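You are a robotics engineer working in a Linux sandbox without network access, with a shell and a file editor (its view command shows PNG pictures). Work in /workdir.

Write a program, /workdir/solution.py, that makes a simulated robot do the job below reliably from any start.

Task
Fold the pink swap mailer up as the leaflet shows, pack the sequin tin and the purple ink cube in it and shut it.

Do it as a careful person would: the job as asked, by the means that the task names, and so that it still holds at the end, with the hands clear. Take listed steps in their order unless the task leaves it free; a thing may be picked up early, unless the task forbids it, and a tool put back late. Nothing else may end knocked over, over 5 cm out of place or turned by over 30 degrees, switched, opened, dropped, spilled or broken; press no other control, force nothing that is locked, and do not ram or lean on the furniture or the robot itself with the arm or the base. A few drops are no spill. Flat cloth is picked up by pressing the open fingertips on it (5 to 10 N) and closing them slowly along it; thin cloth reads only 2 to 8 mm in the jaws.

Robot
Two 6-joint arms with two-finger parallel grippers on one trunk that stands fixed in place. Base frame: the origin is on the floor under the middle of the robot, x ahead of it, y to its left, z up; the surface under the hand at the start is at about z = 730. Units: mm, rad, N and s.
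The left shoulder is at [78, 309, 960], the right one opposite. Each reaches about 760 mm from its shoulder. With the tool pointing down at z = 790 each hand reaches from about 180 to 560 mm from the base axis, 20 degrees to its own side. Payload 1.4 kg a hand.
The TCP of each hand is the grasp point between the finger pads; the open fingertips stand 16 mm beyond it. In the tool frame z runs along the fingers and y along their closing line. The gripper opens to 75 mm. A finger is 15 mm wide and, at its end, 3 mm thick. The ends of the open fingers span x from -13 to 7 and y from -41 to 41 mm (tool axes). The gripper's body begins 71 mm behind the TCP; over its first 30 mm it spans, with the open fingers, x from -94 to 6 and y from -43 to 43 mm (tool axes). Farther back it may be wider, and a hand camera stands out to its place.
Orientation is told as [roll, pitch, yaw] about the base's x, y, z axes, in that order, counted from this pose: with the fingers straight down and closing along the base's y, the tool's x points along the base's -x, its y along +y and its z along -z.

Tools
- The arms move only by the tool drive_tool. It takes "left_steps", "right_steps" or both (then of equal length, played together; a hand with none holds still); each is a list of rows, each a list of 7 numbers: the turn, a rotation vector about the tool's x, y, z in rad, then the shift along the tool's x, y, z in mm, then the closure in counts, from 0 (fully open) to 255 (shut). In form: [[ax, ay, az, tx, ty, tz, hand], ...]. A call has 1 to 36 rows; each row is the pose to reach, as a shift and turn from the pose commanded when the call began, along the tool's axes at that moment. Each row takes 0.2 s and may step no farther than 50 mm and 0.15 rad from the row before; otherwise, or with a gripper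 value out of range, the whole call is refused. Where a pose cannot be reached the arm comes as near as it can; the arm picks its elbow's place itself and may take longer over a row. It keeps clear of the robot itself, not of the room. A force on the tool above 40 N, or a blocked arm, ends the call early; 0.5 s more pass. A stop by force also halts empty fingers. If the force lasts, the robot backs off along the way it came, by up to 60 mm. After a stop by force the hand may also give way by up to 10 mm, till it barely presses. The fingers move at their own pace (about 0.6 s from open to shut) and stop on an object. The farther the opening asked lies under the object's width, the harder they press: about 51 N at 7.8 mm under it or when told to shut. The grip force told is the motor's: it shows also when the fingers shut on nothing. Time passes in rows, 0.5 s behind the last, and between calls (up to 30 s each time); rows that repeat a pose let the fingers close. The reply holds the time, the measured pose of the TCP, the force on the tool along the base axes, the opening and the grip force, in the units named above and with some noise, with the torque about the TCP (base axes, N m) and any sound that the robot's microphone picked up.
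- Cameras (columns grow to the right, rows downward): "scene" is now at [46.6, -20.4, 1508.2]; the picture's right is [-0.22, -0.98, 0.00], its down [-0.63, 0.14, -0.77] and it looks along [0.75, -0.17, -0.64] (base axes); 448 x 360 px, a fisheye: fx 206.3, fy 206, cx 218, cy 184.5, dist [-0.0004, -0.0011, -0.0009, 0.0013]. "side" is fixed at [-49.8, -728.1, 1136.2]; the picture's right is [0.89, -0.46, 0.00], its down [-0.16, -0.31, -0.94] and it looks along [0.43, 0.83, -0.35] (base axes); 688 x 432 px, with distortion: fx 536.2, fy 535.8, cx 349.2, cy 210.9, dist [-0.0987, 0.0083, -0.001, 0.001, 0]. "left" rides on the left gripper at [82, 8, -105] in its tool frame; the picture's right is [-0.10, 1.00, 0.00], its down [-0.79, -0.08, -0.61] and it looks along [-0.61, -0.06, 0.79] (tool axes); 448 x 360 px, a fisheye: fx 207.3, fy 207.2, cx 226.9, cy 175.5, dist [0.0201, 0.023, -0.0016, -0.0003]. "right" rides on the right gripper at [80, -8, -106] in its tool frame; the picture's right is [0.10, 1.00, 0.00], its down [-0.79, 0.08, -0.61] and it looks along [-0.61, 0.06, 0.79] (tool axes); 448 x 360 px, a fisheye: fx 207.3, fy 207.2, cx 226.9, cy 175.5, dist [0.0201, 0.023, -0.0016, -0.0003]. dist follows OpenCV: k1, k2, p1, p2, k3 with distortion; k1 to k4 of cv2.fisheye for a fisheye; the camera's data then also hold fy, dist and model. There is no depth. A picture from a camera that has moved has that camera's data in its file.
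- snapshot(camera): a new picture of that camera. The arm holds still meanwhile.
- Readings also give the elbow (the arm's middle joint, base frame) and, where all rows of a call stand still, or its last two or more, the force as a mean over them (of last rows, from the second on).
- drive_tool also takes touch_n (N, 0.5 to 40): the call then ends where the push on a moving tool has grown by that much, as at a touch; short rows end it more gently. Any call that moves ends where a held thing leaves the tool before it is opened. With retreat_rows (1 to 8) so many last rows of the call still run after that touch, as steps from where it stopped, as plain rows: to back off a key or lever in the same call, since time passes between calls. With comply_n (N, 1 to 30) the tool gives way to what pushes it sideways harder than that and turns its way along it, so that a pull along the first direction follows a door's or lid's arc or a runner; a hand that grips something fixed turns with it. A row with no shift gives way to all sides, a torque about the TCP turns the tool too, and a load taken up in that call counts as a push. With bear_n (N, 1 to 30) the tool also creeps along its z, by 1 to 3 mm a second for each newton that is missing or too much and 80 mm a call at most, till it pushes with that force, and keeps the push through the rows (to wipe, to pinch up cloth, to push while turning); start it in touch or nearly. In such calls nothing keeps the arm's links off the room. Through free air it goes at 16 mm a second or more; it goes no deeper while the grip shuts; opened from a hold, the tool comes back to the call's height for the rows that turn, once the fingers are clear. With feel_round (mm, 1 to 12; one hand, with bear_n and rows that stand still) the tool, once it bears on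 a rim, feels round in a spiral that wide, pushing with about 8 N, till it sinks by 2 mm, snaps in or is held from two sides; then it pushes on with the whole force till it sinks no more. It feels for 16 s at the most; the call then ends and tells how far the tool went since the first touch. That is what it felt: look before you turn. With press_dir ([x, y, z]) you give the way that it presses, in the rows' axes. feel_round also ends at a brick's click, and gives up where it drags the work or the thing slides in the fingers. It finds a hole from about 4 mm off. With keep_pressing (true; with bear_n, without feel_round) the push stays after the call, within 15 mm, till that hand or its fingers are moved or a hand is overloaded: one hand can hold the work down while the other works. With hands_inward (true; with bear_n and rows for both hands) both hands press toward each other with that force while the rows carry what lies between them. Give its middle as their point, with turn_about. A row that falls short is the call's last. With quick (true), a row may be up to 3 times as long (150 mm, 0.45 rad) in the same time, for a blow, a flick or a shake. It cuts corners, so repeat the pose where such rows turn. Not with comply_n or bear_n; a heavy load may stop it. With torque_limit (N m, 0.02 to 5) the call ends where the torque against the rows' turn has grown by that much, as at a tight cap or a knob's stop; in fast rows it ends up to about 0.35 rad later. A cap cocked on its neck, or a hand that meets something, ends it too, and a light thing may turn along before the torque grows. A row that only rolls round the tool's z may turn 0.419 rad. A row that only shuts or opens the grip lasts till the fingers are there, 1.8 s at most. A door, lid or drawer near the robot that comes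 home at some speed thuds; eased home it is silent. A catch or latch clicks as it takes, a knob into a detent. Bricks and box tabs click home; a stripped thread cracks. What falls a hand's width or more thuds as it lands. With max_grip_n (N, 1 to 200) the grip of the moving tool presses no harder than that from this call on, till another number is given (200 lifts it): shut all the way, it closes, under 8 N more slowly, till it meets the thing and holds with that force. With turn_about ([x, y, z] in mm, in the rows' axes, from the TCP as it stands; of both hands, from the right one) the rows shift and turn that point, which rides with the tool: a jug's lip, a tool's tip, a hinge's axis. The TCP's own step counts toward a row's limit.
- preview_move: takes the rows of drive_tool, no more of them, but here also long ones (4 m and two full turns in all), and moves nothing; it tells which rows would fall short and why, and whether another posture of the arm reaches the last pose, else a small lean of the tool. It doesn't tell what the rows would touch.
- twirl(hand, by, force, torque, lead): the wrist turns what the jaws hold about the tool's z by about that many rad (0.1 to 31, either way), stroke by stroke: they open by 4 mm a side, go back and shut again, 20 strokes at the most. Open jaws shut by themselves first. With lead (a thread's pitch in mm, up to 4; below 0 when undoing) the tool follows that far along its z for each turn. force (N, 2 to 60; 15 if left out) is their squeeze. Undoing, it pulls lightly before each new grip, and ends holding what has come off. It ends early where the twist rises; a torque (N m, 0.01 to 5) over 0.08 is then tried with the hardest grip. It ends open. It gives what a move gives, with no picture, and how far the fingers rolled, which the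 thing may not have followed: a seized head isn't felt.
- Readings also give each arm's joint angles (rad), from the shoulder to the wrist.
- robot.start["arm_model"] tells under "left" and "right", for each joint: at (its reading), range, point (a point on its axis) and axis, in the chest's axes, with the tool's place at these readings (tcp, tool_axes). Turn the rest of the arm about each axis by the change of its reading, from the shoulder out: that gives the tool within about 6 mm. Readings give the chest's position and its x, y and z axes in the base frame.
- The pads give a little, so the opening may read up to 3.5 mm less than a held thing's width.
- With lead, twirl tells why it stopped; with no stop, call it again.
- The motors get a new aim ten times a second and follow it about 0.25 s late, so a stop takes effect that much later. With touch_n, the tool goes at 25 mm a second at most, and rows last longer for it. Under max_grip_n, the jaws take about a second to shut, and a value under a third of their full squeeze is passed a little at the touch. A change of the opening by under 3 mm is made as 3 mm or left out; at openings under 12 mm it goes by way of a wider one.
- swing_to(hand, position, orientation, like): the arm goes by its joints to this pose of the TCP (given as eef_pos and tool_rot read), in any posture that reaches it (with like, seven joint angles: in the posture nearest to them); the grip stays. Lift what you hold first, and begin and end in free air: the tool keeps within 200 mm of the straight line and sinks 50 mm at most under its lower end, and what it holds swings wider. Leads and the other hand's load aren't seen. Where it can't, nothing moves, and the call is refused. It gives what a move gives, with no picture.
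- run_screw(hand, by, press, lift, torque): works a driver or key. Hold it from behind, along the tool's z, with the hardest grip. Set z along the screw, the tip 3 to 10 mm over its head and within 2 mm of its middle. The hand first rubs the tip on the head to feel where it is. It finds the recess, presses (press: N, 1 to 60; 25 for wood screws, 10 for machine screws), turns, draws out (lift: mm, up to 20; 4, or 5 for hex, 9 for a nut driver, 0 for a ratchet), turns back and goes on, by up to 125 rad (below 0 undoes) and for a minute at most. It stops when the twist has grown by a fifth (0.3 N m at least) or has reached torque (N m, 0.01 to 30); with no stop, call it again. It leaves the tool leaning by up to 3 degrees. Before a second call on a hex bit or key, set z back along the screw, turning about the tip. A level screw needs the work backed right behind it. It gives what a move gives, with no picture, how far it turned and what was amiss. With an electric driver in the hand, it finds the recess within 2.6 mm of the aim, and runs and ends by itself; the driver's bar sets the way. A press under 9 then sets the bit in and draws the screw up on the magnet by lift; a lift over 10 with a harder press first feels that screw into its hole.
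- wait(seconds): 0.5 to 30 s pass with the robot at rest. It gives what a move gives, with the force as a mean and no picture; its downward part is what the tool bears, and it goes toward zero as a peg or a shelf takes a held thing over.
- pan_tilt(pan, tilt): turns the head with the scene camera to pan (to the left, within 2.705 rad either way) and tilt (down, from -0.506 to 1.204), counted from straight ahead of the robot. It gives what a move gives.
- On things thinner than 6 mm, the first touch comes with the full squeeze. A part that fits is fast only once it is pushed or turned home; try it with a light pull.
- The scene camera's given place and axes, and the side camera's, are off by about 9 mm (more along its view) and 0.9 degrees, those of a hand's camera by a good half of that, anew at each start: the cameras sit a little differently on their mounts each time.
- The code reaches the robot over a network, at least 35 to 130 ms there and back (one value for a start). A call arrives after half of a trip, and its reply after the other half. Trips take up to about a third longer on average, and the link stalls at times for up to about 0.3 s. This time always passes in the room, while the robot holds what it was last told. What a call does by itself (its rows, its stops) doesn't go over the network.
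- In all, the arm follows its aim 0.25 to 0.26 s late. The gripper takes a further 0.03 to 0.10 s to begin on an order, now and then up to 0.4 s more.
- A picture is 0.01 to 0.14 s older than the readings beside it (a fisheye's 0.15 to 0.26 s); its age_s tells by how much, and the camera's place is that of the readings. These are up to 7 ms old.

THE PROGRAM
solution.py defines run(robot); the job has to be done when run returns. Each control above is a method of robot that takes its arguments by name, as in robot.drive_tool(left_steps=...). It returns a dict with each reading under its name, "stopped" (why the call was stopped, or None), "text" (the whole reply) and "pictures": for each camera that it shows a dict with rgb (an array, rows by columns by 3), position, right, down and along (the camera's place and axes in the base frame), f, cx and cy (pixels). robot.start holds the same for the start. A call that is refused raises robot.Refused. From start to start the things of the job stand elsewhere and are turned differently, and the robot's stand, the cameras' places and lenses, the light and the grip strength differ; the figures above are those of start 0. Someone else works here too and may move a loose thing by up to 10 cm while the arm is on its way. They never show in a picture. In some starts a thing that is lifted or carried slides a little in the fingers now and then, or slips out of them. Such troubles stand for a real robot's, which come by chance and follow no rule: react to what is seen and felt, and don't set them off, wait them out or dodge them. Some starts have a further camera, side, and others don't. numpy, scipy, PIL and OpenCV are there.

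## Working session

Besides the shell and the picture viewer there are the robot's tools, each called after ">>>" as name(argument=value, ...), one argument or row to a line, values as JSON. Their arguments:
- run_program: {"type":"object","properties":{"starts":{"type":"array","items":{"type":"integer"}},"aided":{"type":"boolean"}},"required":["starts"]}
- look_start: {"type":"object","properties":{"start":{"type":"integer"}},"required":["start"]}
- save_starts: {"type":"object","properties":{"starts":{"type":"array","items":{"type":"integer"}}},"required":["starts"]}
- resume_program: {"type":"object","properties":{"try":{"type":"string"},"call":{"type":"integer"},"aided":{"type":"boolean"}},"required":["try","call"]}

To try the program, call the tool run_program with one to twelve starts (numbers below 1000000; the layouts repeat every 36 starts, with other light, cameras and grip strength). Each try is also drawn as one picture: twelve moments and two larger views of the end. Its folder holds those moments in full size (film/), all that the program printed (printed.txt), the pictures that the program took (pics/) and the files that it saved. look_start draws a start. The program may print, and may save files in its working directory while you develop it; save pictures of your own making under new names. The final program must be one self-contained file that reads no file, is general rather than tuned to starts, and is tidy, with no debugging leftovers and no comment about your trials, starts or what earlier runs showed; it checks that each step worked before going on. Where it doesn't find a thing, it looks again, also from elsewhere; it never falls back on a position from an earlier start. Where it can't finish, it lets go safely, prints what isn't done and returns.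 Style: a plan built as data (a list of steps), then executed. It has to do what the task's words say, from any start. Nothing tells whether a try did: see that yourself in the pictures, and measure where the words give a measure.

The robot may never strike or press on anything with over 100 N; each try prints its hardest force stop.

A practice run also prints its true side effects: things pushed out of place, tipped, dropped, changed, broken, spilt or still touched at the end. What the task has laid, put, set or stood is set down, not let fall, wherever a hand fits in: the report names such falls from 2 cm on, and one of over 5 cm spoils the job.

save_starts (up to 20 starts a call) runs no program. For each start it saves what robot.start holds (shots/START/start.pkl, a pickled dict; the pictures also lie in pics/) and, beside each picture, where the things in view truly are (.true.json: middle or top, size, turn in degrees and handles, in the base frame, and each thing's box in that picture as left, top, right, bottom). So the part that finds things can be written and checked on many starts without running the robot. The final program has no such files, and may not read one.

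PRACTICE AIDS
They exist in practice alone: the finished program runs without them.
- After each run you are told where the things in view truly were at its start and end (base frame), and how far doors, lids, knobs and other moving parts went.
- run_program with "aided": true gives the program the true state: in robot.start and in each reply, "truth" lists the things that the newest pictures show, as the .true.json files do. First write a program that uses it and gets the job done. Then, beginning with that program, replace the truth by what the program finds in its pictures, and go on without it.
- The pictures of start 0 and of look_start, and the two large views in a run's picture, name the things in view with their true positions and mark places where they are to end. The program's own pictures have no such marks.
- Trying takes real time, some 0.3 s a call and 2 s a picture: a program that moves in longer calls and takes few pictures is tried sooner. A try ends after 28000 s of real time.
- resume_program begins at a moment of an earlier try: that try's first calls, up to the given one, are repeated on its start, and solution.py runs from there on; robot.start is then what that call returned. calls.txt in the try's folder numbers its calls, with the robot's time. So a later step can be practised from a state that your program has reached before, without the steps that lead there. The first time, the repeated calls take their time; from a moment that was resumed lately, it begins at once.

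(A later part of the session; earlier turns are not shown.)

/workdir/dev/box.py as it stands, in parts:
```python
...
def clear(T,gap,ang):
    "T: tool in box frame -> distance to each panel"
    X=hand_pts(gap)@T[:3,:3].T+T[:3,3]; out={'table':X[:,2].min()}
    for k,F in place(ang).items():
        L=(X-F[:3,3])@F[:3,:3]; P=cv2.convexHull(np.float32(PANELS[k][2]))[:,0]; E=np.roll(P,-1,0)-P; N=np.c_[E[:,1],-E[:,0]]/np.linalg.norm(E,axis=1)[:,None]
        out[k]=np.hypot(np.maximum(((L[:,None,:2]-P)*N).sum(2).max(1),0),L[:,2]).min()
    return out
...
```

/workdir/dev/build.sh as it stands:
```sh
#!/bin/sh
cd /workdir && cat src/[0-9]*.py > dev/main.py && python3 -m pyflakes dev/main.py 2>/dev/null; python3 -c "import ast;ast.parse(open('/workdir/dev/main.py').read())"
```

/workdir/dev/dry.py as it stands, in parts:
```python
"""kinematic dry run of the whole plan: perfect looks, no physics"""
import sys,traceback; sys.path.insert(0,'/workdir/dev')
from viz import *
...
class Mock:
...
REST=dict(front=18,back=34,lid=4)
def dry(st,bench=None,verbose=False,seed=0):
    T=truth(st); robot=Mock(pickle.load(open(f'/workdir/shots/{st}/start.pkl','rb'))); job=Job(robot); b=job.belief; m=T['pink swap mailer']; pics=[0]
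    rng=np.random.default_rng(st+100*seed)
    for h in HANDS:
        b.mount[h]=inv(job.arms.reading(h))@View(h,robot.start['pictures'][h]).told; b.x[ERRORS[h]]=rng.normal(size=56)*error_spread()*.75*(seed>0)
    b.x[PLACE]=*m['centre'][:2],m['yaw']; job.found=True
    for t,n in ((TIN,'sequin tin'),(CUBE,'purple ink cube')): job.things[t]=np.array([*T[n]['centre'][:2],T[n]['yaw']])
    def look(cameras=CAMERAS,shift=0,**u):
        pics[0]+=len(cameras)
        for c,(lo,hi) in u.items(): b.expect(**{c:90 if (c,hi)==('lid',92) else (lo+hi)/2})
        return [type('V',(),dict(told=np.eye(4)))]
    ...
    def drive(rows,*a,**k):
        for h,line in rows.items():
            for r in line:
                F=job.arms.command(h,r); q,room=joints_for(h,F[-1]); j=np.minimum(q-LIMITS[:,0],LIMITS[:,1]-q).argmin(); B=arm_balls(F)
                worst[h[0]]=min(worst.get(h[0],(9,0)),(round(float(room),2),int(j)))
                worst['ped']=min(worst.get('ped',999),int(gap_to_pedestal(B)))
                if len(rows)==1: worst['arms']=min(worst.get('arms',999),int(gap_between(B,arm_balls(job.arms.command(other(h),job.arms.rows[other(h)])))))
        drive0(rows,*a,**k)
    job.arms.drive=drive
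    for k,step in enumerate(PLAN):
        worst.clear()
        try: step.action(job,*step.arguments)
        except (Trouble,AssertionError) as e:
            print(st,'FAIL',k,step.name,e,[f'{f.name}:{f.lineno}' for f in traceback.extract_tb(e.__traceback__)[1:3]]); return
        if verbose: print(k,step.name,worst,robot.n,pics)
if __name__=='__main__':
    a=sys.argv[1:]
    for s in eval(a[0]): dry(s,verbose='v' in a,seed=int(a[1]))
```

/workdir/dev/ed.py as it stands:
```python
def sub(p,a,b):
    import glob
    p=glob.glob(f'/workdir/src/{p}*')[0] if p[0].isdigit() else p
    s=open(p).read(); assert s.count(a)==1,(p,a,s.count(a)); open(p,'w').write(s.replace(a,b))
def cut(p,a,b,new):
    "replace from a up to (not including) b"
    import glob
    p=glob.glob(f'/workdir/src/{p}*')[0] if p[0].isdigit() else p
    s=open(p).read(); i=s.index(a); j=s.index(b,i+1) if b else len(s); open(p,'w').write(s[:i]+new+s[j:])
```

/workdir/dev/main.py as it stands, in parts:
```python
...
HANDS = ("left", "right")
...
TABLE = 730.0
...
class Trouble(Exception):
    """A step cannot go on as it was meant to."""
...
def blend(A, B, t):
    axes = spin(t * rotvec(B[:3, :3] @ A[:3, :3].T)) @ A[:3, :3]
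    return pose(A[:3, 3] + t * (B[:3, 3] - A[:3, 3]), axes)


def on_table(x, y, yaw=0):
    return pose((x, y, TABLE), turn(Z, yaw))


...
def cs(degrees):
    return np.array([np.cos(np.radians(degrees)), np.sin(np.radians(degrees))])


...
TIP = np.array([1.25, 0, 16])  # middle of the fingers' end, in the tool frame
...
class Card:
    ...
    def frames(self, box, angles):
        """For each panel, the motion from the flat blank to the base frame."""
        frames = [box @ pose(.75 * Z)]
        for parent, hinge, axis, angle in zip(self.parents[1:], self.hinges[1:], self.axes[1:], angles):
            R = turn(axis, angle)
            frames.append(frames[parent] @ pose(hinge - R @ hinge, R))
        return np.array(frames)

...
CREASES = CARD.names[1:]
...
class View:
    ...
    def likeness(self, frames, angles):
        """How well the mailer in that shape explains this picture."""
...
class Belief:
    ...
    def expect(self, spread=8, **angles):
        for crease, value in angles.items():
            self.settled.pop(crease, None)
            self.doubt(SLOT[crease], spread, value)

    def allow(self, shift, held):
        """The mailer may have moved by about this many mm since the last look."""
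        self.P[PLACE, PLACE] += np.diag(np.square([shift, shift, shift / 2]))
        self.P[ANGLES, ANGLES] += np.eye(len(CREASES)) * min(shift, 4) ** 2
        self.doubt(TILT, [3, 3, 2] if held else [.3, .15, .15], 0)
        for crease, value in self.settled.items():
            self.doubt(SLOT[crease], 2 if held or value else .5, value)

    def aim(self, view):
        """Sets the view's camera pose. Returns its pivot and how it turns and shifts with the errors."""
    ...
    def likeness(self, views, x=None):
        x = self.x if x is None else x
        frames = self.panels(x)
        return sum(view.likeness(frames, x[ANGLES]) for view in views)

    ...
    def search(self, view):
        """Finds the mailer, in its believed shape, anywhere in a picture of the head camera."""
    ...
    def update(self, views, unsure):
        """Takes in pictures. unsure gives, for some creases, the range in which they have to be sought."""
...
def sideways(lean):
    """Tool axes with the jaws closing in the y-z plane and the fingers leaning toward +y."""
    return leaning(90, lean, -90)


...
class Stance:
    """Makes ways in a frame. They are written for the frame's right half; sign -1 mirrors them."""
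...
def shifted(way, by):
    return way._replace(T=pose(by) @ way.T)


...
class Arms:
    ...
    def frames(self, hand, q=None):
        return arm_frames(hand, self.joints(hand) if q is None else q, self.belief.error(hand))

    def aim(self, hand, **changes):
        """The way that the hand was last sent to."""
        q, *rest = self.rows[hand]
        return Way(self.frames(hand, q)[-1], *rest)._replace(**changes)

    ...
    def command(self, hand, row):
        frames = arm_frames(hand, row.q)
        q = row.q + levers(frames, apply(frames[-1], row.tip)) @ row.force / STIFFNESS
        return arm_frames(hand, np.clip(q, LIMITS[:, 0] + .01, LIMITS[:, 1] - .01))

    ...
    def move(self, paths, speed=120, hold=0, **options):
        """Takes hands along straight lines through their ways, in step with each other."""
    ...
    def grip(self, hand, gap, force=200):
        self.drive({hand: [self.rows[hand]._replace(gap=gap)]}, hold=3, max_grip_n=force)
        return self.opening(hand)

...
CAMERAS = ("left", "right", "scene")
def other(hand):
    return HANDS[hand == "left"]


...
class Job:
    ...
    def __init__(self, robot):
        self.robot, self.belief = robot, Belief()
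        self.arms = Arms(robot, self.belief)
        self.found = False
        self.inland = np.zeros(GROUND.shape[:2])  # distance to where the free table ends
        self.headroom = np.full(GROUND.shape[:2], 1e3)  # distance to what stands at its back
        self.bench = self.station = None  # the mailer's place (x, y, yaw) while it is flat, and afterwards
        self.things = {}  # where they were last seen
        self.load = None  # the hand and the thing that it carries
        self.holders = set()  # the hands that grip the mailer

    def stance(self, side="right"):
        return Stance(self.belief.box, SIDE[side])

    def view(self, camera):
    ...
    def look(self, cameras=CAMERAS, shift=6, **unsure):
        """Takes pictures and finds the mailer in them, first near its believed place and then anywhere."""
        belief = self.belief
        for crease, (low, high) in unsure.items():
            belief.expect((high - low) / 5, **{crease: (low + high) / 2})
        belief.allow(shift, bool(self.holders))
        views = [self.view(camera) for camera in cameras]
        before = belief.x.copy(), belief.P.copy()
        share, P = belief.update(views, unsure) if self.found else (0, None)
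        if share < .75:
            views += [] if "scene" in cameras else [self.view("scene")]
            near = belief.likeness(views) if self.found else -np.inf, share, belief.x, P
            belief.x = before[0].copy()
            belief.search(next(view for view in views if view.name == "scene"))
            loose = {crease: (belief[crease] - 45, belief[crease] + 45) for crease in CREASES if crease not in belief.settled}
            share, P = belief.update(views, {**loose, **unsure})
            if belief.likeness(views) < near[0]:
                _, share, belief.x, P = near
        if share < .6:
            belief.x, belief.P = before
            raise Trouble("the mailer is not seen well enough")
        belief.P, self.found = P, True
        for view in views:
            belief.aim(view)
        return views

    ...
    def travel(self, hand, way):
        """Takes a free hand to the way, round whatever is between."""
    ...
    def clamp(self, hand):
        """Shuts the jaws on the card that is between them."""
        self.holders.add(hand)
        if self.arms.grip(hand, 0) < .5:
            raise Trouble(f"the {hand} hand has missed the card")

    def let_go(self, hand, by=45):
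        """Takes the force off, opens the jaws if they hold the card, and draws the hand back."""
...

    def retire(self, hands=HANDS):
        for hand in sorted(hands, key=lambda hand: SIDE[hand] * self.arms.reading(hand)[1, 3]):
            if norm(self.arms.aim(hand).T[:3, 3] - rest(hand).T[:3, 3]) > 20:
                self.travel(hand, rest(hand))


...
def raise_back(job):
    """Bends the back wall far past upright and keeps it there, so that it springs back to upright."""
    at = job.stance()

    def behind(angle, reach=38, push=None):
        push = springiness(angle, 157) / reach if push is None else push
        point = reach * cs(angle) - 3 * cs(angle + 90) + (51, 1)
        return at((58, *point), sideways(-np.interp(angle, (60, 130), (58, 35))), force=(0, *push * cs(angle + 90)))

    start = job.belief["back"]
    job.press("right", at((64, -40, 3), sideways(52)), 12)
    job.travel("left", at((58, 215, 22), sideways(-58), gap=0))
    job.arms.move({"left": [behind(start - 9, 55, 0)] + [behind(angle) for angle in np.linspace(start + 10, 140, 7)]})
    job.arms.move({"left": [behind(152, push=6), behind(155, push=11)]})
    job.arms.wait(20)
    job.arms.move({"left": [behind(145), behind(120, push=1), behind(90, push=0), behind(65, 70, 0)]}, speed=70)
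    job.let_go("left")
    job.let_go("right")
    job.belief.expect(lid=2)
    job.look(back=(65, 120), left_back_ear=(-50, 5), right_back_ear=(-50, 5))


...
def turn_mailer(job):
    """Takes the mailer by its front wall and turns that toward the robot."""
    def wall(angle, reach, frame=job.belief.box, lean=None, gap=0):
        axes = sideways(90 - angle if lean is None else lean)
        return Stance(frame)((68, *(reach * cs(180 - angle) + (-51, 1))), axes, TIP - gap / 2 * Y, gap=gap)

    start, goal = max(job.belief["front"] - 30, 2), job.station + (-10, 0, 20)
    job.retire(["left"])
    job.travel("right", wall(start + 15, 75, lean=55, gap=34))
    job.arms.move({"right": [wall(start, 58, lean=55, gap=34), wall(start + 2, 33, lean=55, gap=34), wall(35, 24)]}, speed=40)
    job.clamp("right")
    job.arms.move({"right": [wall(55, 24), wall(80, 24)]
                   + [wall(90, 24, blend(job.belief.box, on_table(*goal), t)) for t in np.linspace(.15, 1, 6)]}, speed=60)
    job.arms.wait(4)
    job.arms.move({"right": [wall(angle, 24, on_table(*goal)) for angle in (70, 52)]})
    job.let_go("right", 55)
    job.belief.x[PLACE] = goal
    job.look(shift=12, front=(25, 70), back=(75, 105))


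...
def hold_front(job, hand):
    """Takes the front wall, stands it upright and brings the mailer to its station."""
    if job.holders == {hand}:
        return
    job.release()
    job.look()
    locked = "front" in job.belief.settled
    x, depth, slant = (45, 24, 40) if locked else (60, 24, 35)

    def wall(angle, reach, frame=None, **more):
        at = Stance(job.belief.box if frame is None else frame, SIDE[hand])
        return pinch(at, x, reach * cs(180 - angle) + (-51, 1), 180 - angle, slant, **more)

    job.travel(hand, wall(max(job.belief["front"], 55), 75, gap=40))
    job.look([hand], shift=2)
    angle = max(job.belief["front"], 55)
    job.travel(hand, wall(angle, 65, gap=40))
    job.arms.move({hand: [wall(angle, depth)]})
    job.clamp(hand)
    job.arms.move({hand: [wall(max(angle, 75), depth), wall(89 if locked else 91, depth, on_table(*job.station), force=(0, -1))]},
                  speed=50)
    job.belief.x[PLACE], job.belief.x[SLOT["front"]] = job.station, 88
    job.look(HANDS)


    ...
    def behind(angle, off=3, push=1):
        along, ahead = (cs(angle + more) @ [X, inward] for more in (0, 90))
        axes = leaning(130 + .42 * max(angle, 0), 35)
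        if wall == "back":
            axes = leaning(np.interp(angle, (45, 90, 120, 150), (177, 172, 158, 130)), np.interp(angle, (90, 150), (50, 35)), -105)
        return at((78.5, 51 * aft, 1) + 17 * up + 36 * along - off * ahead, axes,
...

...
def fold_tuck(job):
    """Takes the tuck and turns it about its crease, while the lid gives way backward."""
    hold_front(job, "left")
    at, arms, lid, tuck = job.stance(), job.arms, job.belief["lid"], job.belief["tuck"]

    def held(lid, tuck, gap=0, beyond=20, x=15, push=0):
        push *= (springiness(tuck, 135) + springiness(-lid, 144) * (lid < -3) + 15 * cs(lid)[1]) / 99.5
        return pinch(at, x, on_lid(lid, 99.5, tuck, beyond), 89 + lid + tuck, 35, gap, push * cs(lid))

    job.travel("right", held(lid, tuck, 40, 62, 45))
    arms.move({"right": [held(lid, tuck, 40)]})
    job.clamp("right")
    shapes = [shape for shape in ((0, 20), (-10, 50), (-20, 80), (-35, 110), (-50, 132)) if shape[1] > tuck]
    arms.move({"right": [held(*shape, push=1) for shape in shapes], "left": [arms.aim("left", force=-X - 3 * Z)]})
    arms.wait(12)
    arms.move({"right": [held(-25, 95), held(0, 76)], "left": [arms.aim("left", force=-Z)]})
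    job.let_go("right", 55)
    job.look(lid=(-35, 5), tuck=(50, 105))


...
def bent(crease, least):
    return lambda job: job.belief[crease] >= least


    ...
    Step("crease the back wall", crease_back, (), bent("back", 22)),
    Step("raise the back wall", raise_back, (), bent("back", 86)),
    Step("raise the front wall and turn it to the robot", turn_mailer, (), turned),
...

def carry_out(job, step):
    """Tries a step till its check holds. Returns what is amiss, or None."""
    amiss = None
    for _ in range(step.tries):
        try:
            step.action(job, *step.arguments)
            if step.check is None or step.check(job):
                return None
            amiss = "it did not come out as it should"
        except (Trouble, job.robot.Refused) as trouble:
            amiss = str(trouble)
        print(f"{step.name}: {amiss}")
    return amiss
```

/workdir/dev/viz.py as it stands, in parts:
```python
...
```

```bash
cd /workdir && cat > dev/lg.sh <<'E'
#!/bin/sh
# lg.sh RUN FROM TO [m]: log lines by call number; m includes moves
f=$(ls -d /workdir/runs/$1*|head -1)/log.txt
awk -v a=${2:-0} -v b=${3:-9999} -v m=${4:-n} '$1>=a && $1<=b && ($2!="move" || m=="m" || /TROUBLE/)' $f | sed 's/  */ /g;s/\[ /[/g;s/ \]/]/g;s/\. / /g;s/\.\]/]/g' | cut -c1-210
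E
chmod +x dev/lg.sh; dev/lg.sh 061
```

```text
0 STEP 0 find the mailer
5 look survey:890 s [1.0] [424 -28 49] d [12.2 8.9 0.5] 
5 STEP 1 calibrate the left arm
9 look calibrate:1024 l [1.0] [418 -29 49] d [6.2 8.4 0.5] 
12 look calibrate:1024 l [1.0] [418 -30 49] d [5.6 6.7 0.8] 
15 look calibrate:1024 l [0.98] [417 -31 49] d [4.7 5.8 1] 
18 look calibrate:1024 l [0.98] [419 -30 49] d [6.6 6.9 0.9] 
21 look calibrate:1024 l [0.99] [418 -29 49] d [6.5 7.5 0.9] 
22 STEP 2 calibrate the right arm
27 look calibrate:1024 r [1.0] [416 -31 49] d [3.9 5.8 0.7] 
30 look calibrate:1024 r [1.0] [415 -31 49] d [3.2 5.9 0.6] 
33 look calibrate:1024 r [1.0] [413 -31 48] d [1.1 6.1 0.3] 
36 look calibrate:1024 r [0.99] [412 -31 48] d [0.5 6.3 0.3] 
39 look calibrate:1024 r [0.93] [412 -31 48] d [0.1 5.7 0.2] 
40 STEP 3 choose a place to work
44 look survey:890 lrs [1.0] [412 -32 48] d [-0.3 5.4 0.2] 
44 STEP 4 stand the ink cube aside
58 STEP 5 stand the sequin tin aside
69 STEP 6 lay the blank out
71 look lay_out:1072 s [0.99] [412 -32 48] d [-0.3 5.4 0.3] 
77 look lay_out:1083 lr [1.0] [412 16 49] d [-0.2 5.7 0.2] 
83 look lay_out:1083 lr [0.99] [359 -5 6] d [0 5.4 0.5] 
89 look lay_out:1083 lr [0.99] [387 -9 5] d [-1 5.5 0.5] 
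89 STEP 7 calibrate the left arm at the bench
92 look calibrate:1024 l [0.99] [387 -9 5] d [-0.9 5.6 0.5] 
95 look calibrate:1024 l [1.0] [387 -10 4] d [-1.3 5.4 0.5] 
98 look calibrate:1024 l [1.0] [387 -9 5] d [-1.3 5.5 0.5] 
101 look calibrate:1024 l [0.99] [387 -10 5] d [-1.3 4.9 0.5] 
102 STEP 8 calibrate the right arm at the bench
105 look calibrate:1024 r [1.0] [387 -10 5] d [-1 4.6 0.5] 
108 look calibrate:1024 r [0.95] [387 -10 5] d [-0.6 4.8 0.6] 
111 look calibrate:1024 r [1.0] [387 -10 5] d [-0.7 4.7 0.6] 
114 look calibrate:1024 r [0.95] [387 -10 5] d [-0.8 4.8 0.6] 
115 STEP 9 crease the front wall
119 look take_tuck:1209 lrs [0.99] [386 -10 4] d [-1.9 4.6 0.5] 
124 look pry_tuck:1192 l [1.0] [386 -11 4] d [-1.1 4.3 0.5] 
130 look pry_tuck:1196 lr [0.96] [384 -11 5] d [-2.9 4 0.6] L=3/4 
144 look crease_front:1234 rs [0.95] [386 -14 4] d [0.1 5.7 0] tilt2 F=30/33 B=1/3 L=15/12 T=15/17 
144 STEP 10 crease the back wall
156 look crease_back:1247 lrs [0.98] [387 -13 3] d [0.2 5.5 1] F=35/33 B=37/37 L=7/8 T=-2/-1 
156 STEP 11 raise the back wall
169 look raise_back:1269 lrs [0.93] [387 -13 3] d [-0.1 6.3 0.5] F=27/26 B=88/88 L=5/6 T=-2/-1 LBE=-4 RBE=-9/-10 
169 STEP 12 raise the front wall and turn it to the robot
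173 PRINT raise the front wall and turn it to the robot: the right hand has missed the card
176 PRINT raise the front wall and turn it to the robot: the right hand has missed the card
179 PRINT raise the front wall and turn it to the robot: the right hand has missed the card
179 END sim 302 real 304 cpu 16 pics 54
```

```bash
cd /workdir && dev/lg.sh 061 120 175 m; grep -n "" runs/061_start0/calls.txt | sed -n '170,174p' | cut -c1-200
```

```text
121 move press:956 r lag [6.6 3.6 3.4] F [-0.5 0.9 18.8] g 0.0
124 look pry_tuck:1192 l [1.0] [386 -11 4] d [-1.1 4.3 0.5] 
125 move pry_tuck:1193 l lag [-0.8 3 -0.4] F [-0.5 3.3 1.2] g 37.2
126 move pry_tuck:1194 l lag [-3.8 12.6 6.8] F [-0.5 0 -0.1] g 36.9
127 move pry_tuck:1195 l lag [1.5 0.5 -0.9] F [1.2 -1 -0.6] g 36.9
130 look pry_tuck:1196 lr [0.96] [384 -11 5] d [-2.9 4 0.6] L=3/4 
132 move take_tuck:1216 l lag [0.1 -1.5 0.2] F [0.7 0.7 -0.2] g 50.2
134 move let_go:974 r lag [1.1 0.7 2] F [1.7 1.4 -1.3] g 0.0
136 move press:956 r lag [6.4 1.8 0.5] F [0.4 -0.1 20.9] g 0.0
137 move crease_front:1227 l lag [-0.7 0.4 -2.7] F [-1.1 0.2 -5.3] g 1.1
139 move crease_front:1230 l lag [-0.9 -4 -1.7] F [0 0.4 1.2] g 1.1
140 move let_go:974 r lag [0 -0.6 -0.2] F [-0.3 -0.7 -1.4] g 0.0
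141 move crease_front:1232 l lag [0.9 1.7 -1.4] F [-1.5 -1.5 1.9] g 1.1
144 look crease_front:1234 rs [0.95] [386 -14 4] d [0.1 5.7 0] tilt2 F=30/33 B=1/3 L=15/12 T=15/17 
144 STEP 10 crease the back wall
146 move press:956 r lag [6.6 2 1.3] F [0.2 -0.5 22.4] g 0.0
147 move crease_back:1241 l lag [3.2 -6.7 -3.6] F [-6.1 5.3 -5.2] g 1.1
148 move crease_back:1243 l lag [0.3 0.6 -4.1] F [3.1 1.7 2.6] g 1.1
149 move let_go:969 l lag [0.7 0.8 -3.8] F [-0.6 1 1.8] g 1.1
151 move let_go:974 l lag [1.8 -0.4 3.8] F [0.4 -0.8 -0.1] g 23.2
152 move let_go:974 r lag [-0.9 -1.9 -1.6] F [0.6 0.8 -0.2] g 0.0
156 look crease_back:1247 lrs [0.98] [387 -13 3] d [0.2 5.5 1] F=35/33 B=37/37 L=7/8 T=-2/-1 
156 STEP 11 raise the back wall
158 move press:956 r lag [1.1 1 3.3] F [2.6 -0.2 12.2] g 0.0
160 move raise_back:1262 l lag [-0.5 -1.6 0.4] F [-2 1.7 2.3] g 0.0
161 move raise_back:1263 l lag [-0.2 -2 0.6] F [-0.3 4.5 9.6] g 0.0
163 move raise_back:1265 l lag [0.6 1.4 1.8] F [2.3 -0.3 -1.6] g 0.0
164 move let_go:974 l lag [2.6 0.6 0.5] F [-0.2 -1.2 -1.2] g 0.0
165 move let_go:974 r lag [1.5 -0.1 2.8] F [0.2 0.3 -0.1] g 0.0
169 look raise_back:1269 lrs [0.93] [387 -13 3] d [-0.1 6.3 0.5] F=27/26 B=88/88 L=5/6 T=-2/-1 LBE=-4 RBE=-9/-10 
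169 STEP 12 raise the front wall and turn it to the robot
172 move turn_mailer:1287 r lag [-0.3 -0.3 -1] F [2.2 -0.4 0.4] g 0.0
173 PRINT raise the front wall and turn it to the robot: the right hand has missed the card
175 move turn_mailer:1287 r lag [-0.2 0.2 -1.6] F [0.6 0.3 -0.6] g 0.0
170:170 287.2 s drive_tool
171:171 288.2 s drive_tool
172:172 290.6 s drive_tool
173:173 292.2 s drive_tool
174:174 293.2 s drive_tool
```

View /workdir/runs/061_start0/ov/0169.jpg

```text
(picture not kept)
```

```bash
cd /workdir && python3 - <<'E'
import sys; sys.path.insert(0,'/workdir/dev')
from ed import *
cut('84','    def wall(angle, reach, frame=job','    job.clamp("right")','''    def wall(angle, frame=job.belief.box):
        return Stance(frame)((68, *(24 * cs(180 - angle) + (-51, 1))), sideways(90 - angle))

    goal = job.station + (-10, 0, 20)
    scoop = [job.stance()((68, y, z), sideways(55), TIP - 25 * Y, gap=50) for y, z in ((-125, 15), (-110, 3), (-60, 3))]
    job.retire(["left"])
    job.travel("right", scoop[0])
    job.arms.move({"right": scoop[1:] + [wall(35)._replace(gap=16)]}, speed=50)
''')
sub('84','''    job.arms.move({"right": [wall(55, 24), wall(80, 24)]
                   + [wall(90, 24, blend(job.belief.box, on_table(*goal), t)) for t in np.linspace(.15, 1, 6)]}, speed=60)''',
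'''    frames = [blend(job.belief.box, on_table(*goal), t) for t in (1 - np.cos(np.linspace(0, np.pi, 24))) / 2]
    job.arms.move({"right": [wall(55), wall(75)] + [wall(90, frame) for frame in frames]}, speed=60)''')
sub('84','wall(angle, 24, on_table(*goal))','wall(angle, frames[-1])')
sub('84','[behind(152, push=6), behind(155, push=11)]','[behind(152, push=6), behind(160 + 4 * job.attempt, push=13 + 2 * job.attempt)]')
sub('84','''behind(120, push=1), behind(90, push=0), behind(65, 70, 0)]}, speed=70)''','''behind(120, push=1), behind(85, push=0), behind(65, 70, 0)]}, speed=30)''')
sub('70','''        self.found = False
''','''        self.found, self.attempt = False, 0
''')
sub('70','''    def retire(''','''    def recover(self):
        """Frees both hands safely after a step went wrong, and looks at the mailer afresh."""
        if self.load:
            (hand, thing), self.load = self.load, None
            way = self.arms.aim(hand)
            if self.arms.grip(hand, 0, 15) > 10:
                self.arms.move({hand: [shifted(way, (TABLE + 21 - way.T[2, 3]) * Z)]}, speed=45)
            self.arms.grip(hand, thing.width + 8)
            del self.things[thing]
        for hand in sorted(HANDS, key=lambda hand: hand in self.holders):
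            self.let_go(hand, 60)
        self.retire()
        self.look(shift=15, sweep=45)

    def retire(''')
cut('70','    def look(','        belief.P, self.found = P, True','''    def look(self, cameras=CAMERAS, shift=6, sweep=0, **unsure):
        """Takes pictures and finds the mailer in them, first near its believed place and then anywhere.

        It may have moved by about shift, its free creases by up to sweep, and the named creases within their ranges.
        """
        belief = self.belief
        for crease, (low, high) in unsure.items():
            belief.expect((high - low) / 5, **{crease: (low + high) / 2})
        belief.allow(shift, bool(self.holders))
        views = [self.view(camera) for camera in cameras]
        before = belief.x.copy(), belief.P.copy()
        share, P = belief.update(views, {**belief.loosen(sweep), **unsure}) if self.found else (0, None)
        if share < .75:
            views += [] if "scene" in cameras else [self.view("scene")]
            near = belief.likeness(views) if self.found else -np.inf, share, belief.x, P
            belief.x = before[0].copy()
            belief.search(next(view for view in views if view.name == "scene"))
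            share, P = belief.update(views, {**belief.loosen(45), **unsure})
            if belief.likeness(views) < near[0]:
                _, share, belief.x, P = near
        if share < .6:
            belief.x, belief.P = before
            raise Trouble("the mailer is not seen well enough")
''')
sub('50','    def allow(','''    def loosen(self, by):
        """The free creases may have turned by up to that much. Returns their ranges."""
        free = {crease: self[crease] for crease in CREASES if by and crease not in self.settled}
        self.expect(by / 3, **free)
        return {crease: (angle - by, angle + by) for crease, angle in free.items()}

    def allow(''')
cut('99','def carry_out',None,'''def carry_out(job, step):
    """Tries a step till its check holds. Returns what is amiss, or None."""
    amiss, upset = None, False
    for job.attempt in range(step.tries):
        try:
            if upset:
                job.recover()
            if not (upset and step.check and step.check(job)):
                step.action(job, *step.arguments)
            if step.check is None or step.check(job):
                return None
            amiss, upset = "it did not come out as it should", False
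        except (Trouble, job.robot.Refused) as trouble:
            amiss, upset = str(trouble), True
        print(f"{step.name}: {amiss}")
    return amiss
''')
sub('99','bent("back", 86)','bent("back", 91)')
sub('86','(45, 24, 40) if locked','(45, 30, 48) if locked')
sub('88','beyond=20, x=15','beyond=20, x=35'); sub('88','40, 62, 45)','40, 62, 62)'); sub('88','(-50, 132))','(-55, 132))'); sub('88','[held(-25, 95), held(0, 76)]','[held(-30, 97), held(-10, 74)]')
d='/workdir/dev/dry.py'
sub(d,"def dry(st,bench=None,verbose=False,seed=0):","STAT={}\ndef dry(st,skip=(),verbose=False,seed=0):")
sub(d,"        worst.clear()\n","        worst.clear()\n        if k in skip: continue\n")
sub(d,"        if verbose:","        STAT.setdefault(step.name,[]).append(dict(worst))\n        if verbose:")
sub(d,"def look(cameras=CAMERAS,shift=0,**u)","def look(cameras=CAMERAS,shift=0,sweep=0,**u)")
sub(d,"                if len(rows)==1: worst","                if 1: worst")
sub(d,"job.arms.command(other(h),job.arms.rows[other(h)])","job.arms.command(other(h),rows[other(h)][i] if other(h) in rows else job.arms.rows[other(h)])")
sub(d,"for r in line:","for i,r in enumerate(line):")
sub(d,"seed=int(a[1]))","seed=int(a[1]),skip=(1,2,7,8)*('q' in a))\n    if 's' in a:\n        for n,L in STAT.items(): print(n[:32],{k:sorted(w[k] for w in L if k in w)[:1+2*(len(k)>1)] for k in ('l','r','ped','arms') if any(k in w for w in L)})")
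E
sh dev/build.sh; python3 dev/dry.py "range(18)" 1 q s
```

```text
0 FAIL 12 raise the front wall and turn it to the robot the right hand cannot reach there ['turn_mailer:1312', 'move:791']
6 FAIL 5 stand the sequin tin aside an arm would come too near the robot itself ['put_aside:1189', 'set_down:1169']
find the mailer {'l': [(0.19, 3)], 'r': [(0.15, 3)], 'ped': [107, 109, 111], 'arms': [138, 163, 184]}
choose a place to work {}
stand the ink cube aside {'l': [(0.23, 5)], 'ped': [14, 65, 82], 'arms': [351, 444, 447]}
stand the sequin tin aside {'r': [(0.31, 2)], 'ped': [23, 24, 28], 'arms': [438, 463, 495]}
lay the blank out {'l': [(0.47, 3)], 'r': [(0.45, 3)], 'ped': [7, 16, 19], 'arms': [60, 62, 65]}
crease the front wall {'l': [(0.28, 3)], 'r': [(0.76, 2)], 'ped': [65, 68, 70], 'arms': [17, 23, 27]}
crease the back wall {'l': [(0.15, 3)], 'r': [(0.82, 2)], 'ped': [76, 89, 89], 'arms': [26, 27, 28]}
raise the back wall {'l': [(0.4, 3)], 'r': [(0.5, 4)], 'ped': [74, 74, 75], 'arms': [60, 61, 70]}
raise the front wall and turn it {'l': [(0.43, 3)], 'r': [(0.01, 3)], 'ped': [32, 41, 43], 'arms': [201, 202, 203]}
fold the right back ear in {'l': [(0.4, 2)], 'r': [(0.32, 2)], 'ped': [4, 13, 15], 'arms': [29, 32, 35]}
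fold the right front ear in {'r': [(0.46, 2)], 'ped': [15, 33, 39], 'arms': [21, 34, 37]}
roll the right side wall over an {'l': [(0.88, 2)], 'r': [(0.51, 4)], 'ped': [41, 53, 60], 'arms': [25, 27, 28]}
fold the left back ear in {'l': [(0.43, 3)], 'r': [(0.38, 3)], 'ped': [46, 65, 65], 'arms': [33, 36, 51]}
fold the left front ear in {'l': [(0.43, 2)], 'ped': [20, 25, 31], 'arms': [36, 42, 53]}
roll the left side wall over and {'l': [(0.53, 2)], 'r': [(0.69, 4)], 'ped': [40, 53, 54], 'arms': [24, 32, 34]}
fold the right wing {'l': [(0.31, 3)], 'r': [(0.38, 3)], 'ped': [46, 61, 61], 'arms': [9, 11, 25]}
fold the left wing {'l': [(0.34, 3)], 'r': [(0.22, 3)], 'ped': [98, 98, 99], 'arms': [18, 19, 24]}
fold the tuck flap {'l': [(0.43, 3)], 'r': [(0.14, 3)], 'ped': [77, 87, 90], 'arms': [25, 34, 44]}
pack the sequin tin {'l': [(0.43, 3)], 'r': [(0.31, 2)], 'ped': [22, 26, 27], 'arms': [65, 72, 85]}
pack the ink cube {'l': [(0.43, 2)], 'r': [(0.38, 3)], 'ped': [21, 36, 37], 'arms': [278, 283, 290]}
shut the lid {'l': [(0.43, 3)], 'r': [(0.17, 3)], 'ped': [38, 52, 53], 'arms': [48, 48, 59]}
```

```bash
cd /workdir && wc -l src/*.py && ls dev runs | head -120
```

```text
   99 src/10_base.py
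  103 src/20_arm.py
   99 src/30_card.py
  140 src/40_view.py
   34 src/45_things.py
  167 src/50_belief.py
  182 src/60_motion.py
  184 src/70_job.py
  100 src/80_setup.py
   85 src/82_things.py
  126 src/84_walls.py
  106 src/86_sides.py
   98 src/88_lid.py
   62 src/99_plan.py
 1585 total
dev:
__pycache__
box.py
build.sh
cal.pkl
cal1.py
cal2.py
cal3.py
coll.pkl
collfit.py
dry.py
ed.py
exp.py
fing.py
harness.py
kin.py
lg.sh
main.py
olddata.py
prim.py
sheet.jpg
stiff.txt
study.txt
tmpl.py
util.py
v1.py
vdata.py
viz.py

runs:
003_start0
004_start0
004_start2
004_start8
005_start2
005_start8
006_start0
007_start8
008_start8
009_start8
010_start8
011_start8
012_start8
013_start8
014_start8
015_start8
016_start8
017_start8
018_start8
019_start8
020_start2
021_start8
022_start8
023_start8
024_start8
025_start8
026_start8
027_start8
028_start8
029_start8
030_start8
031_start8
032_start8
033_start11
033_start8
034_start8
035_start8
036_start8
037_start8
038_start8
039_start8
040_start8
041_start8
042_start8
043_start8
044_start8
045_start8
046_start8
047_start8
048_start8
049_start8
050_start8
051_start8
052_start8
053_start8
054_start8
055_start8
056_start8
057_start8
058_start8
059_start27
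060_start12
060_start20
060_start24
060_start3
060_start34
061_start0
```

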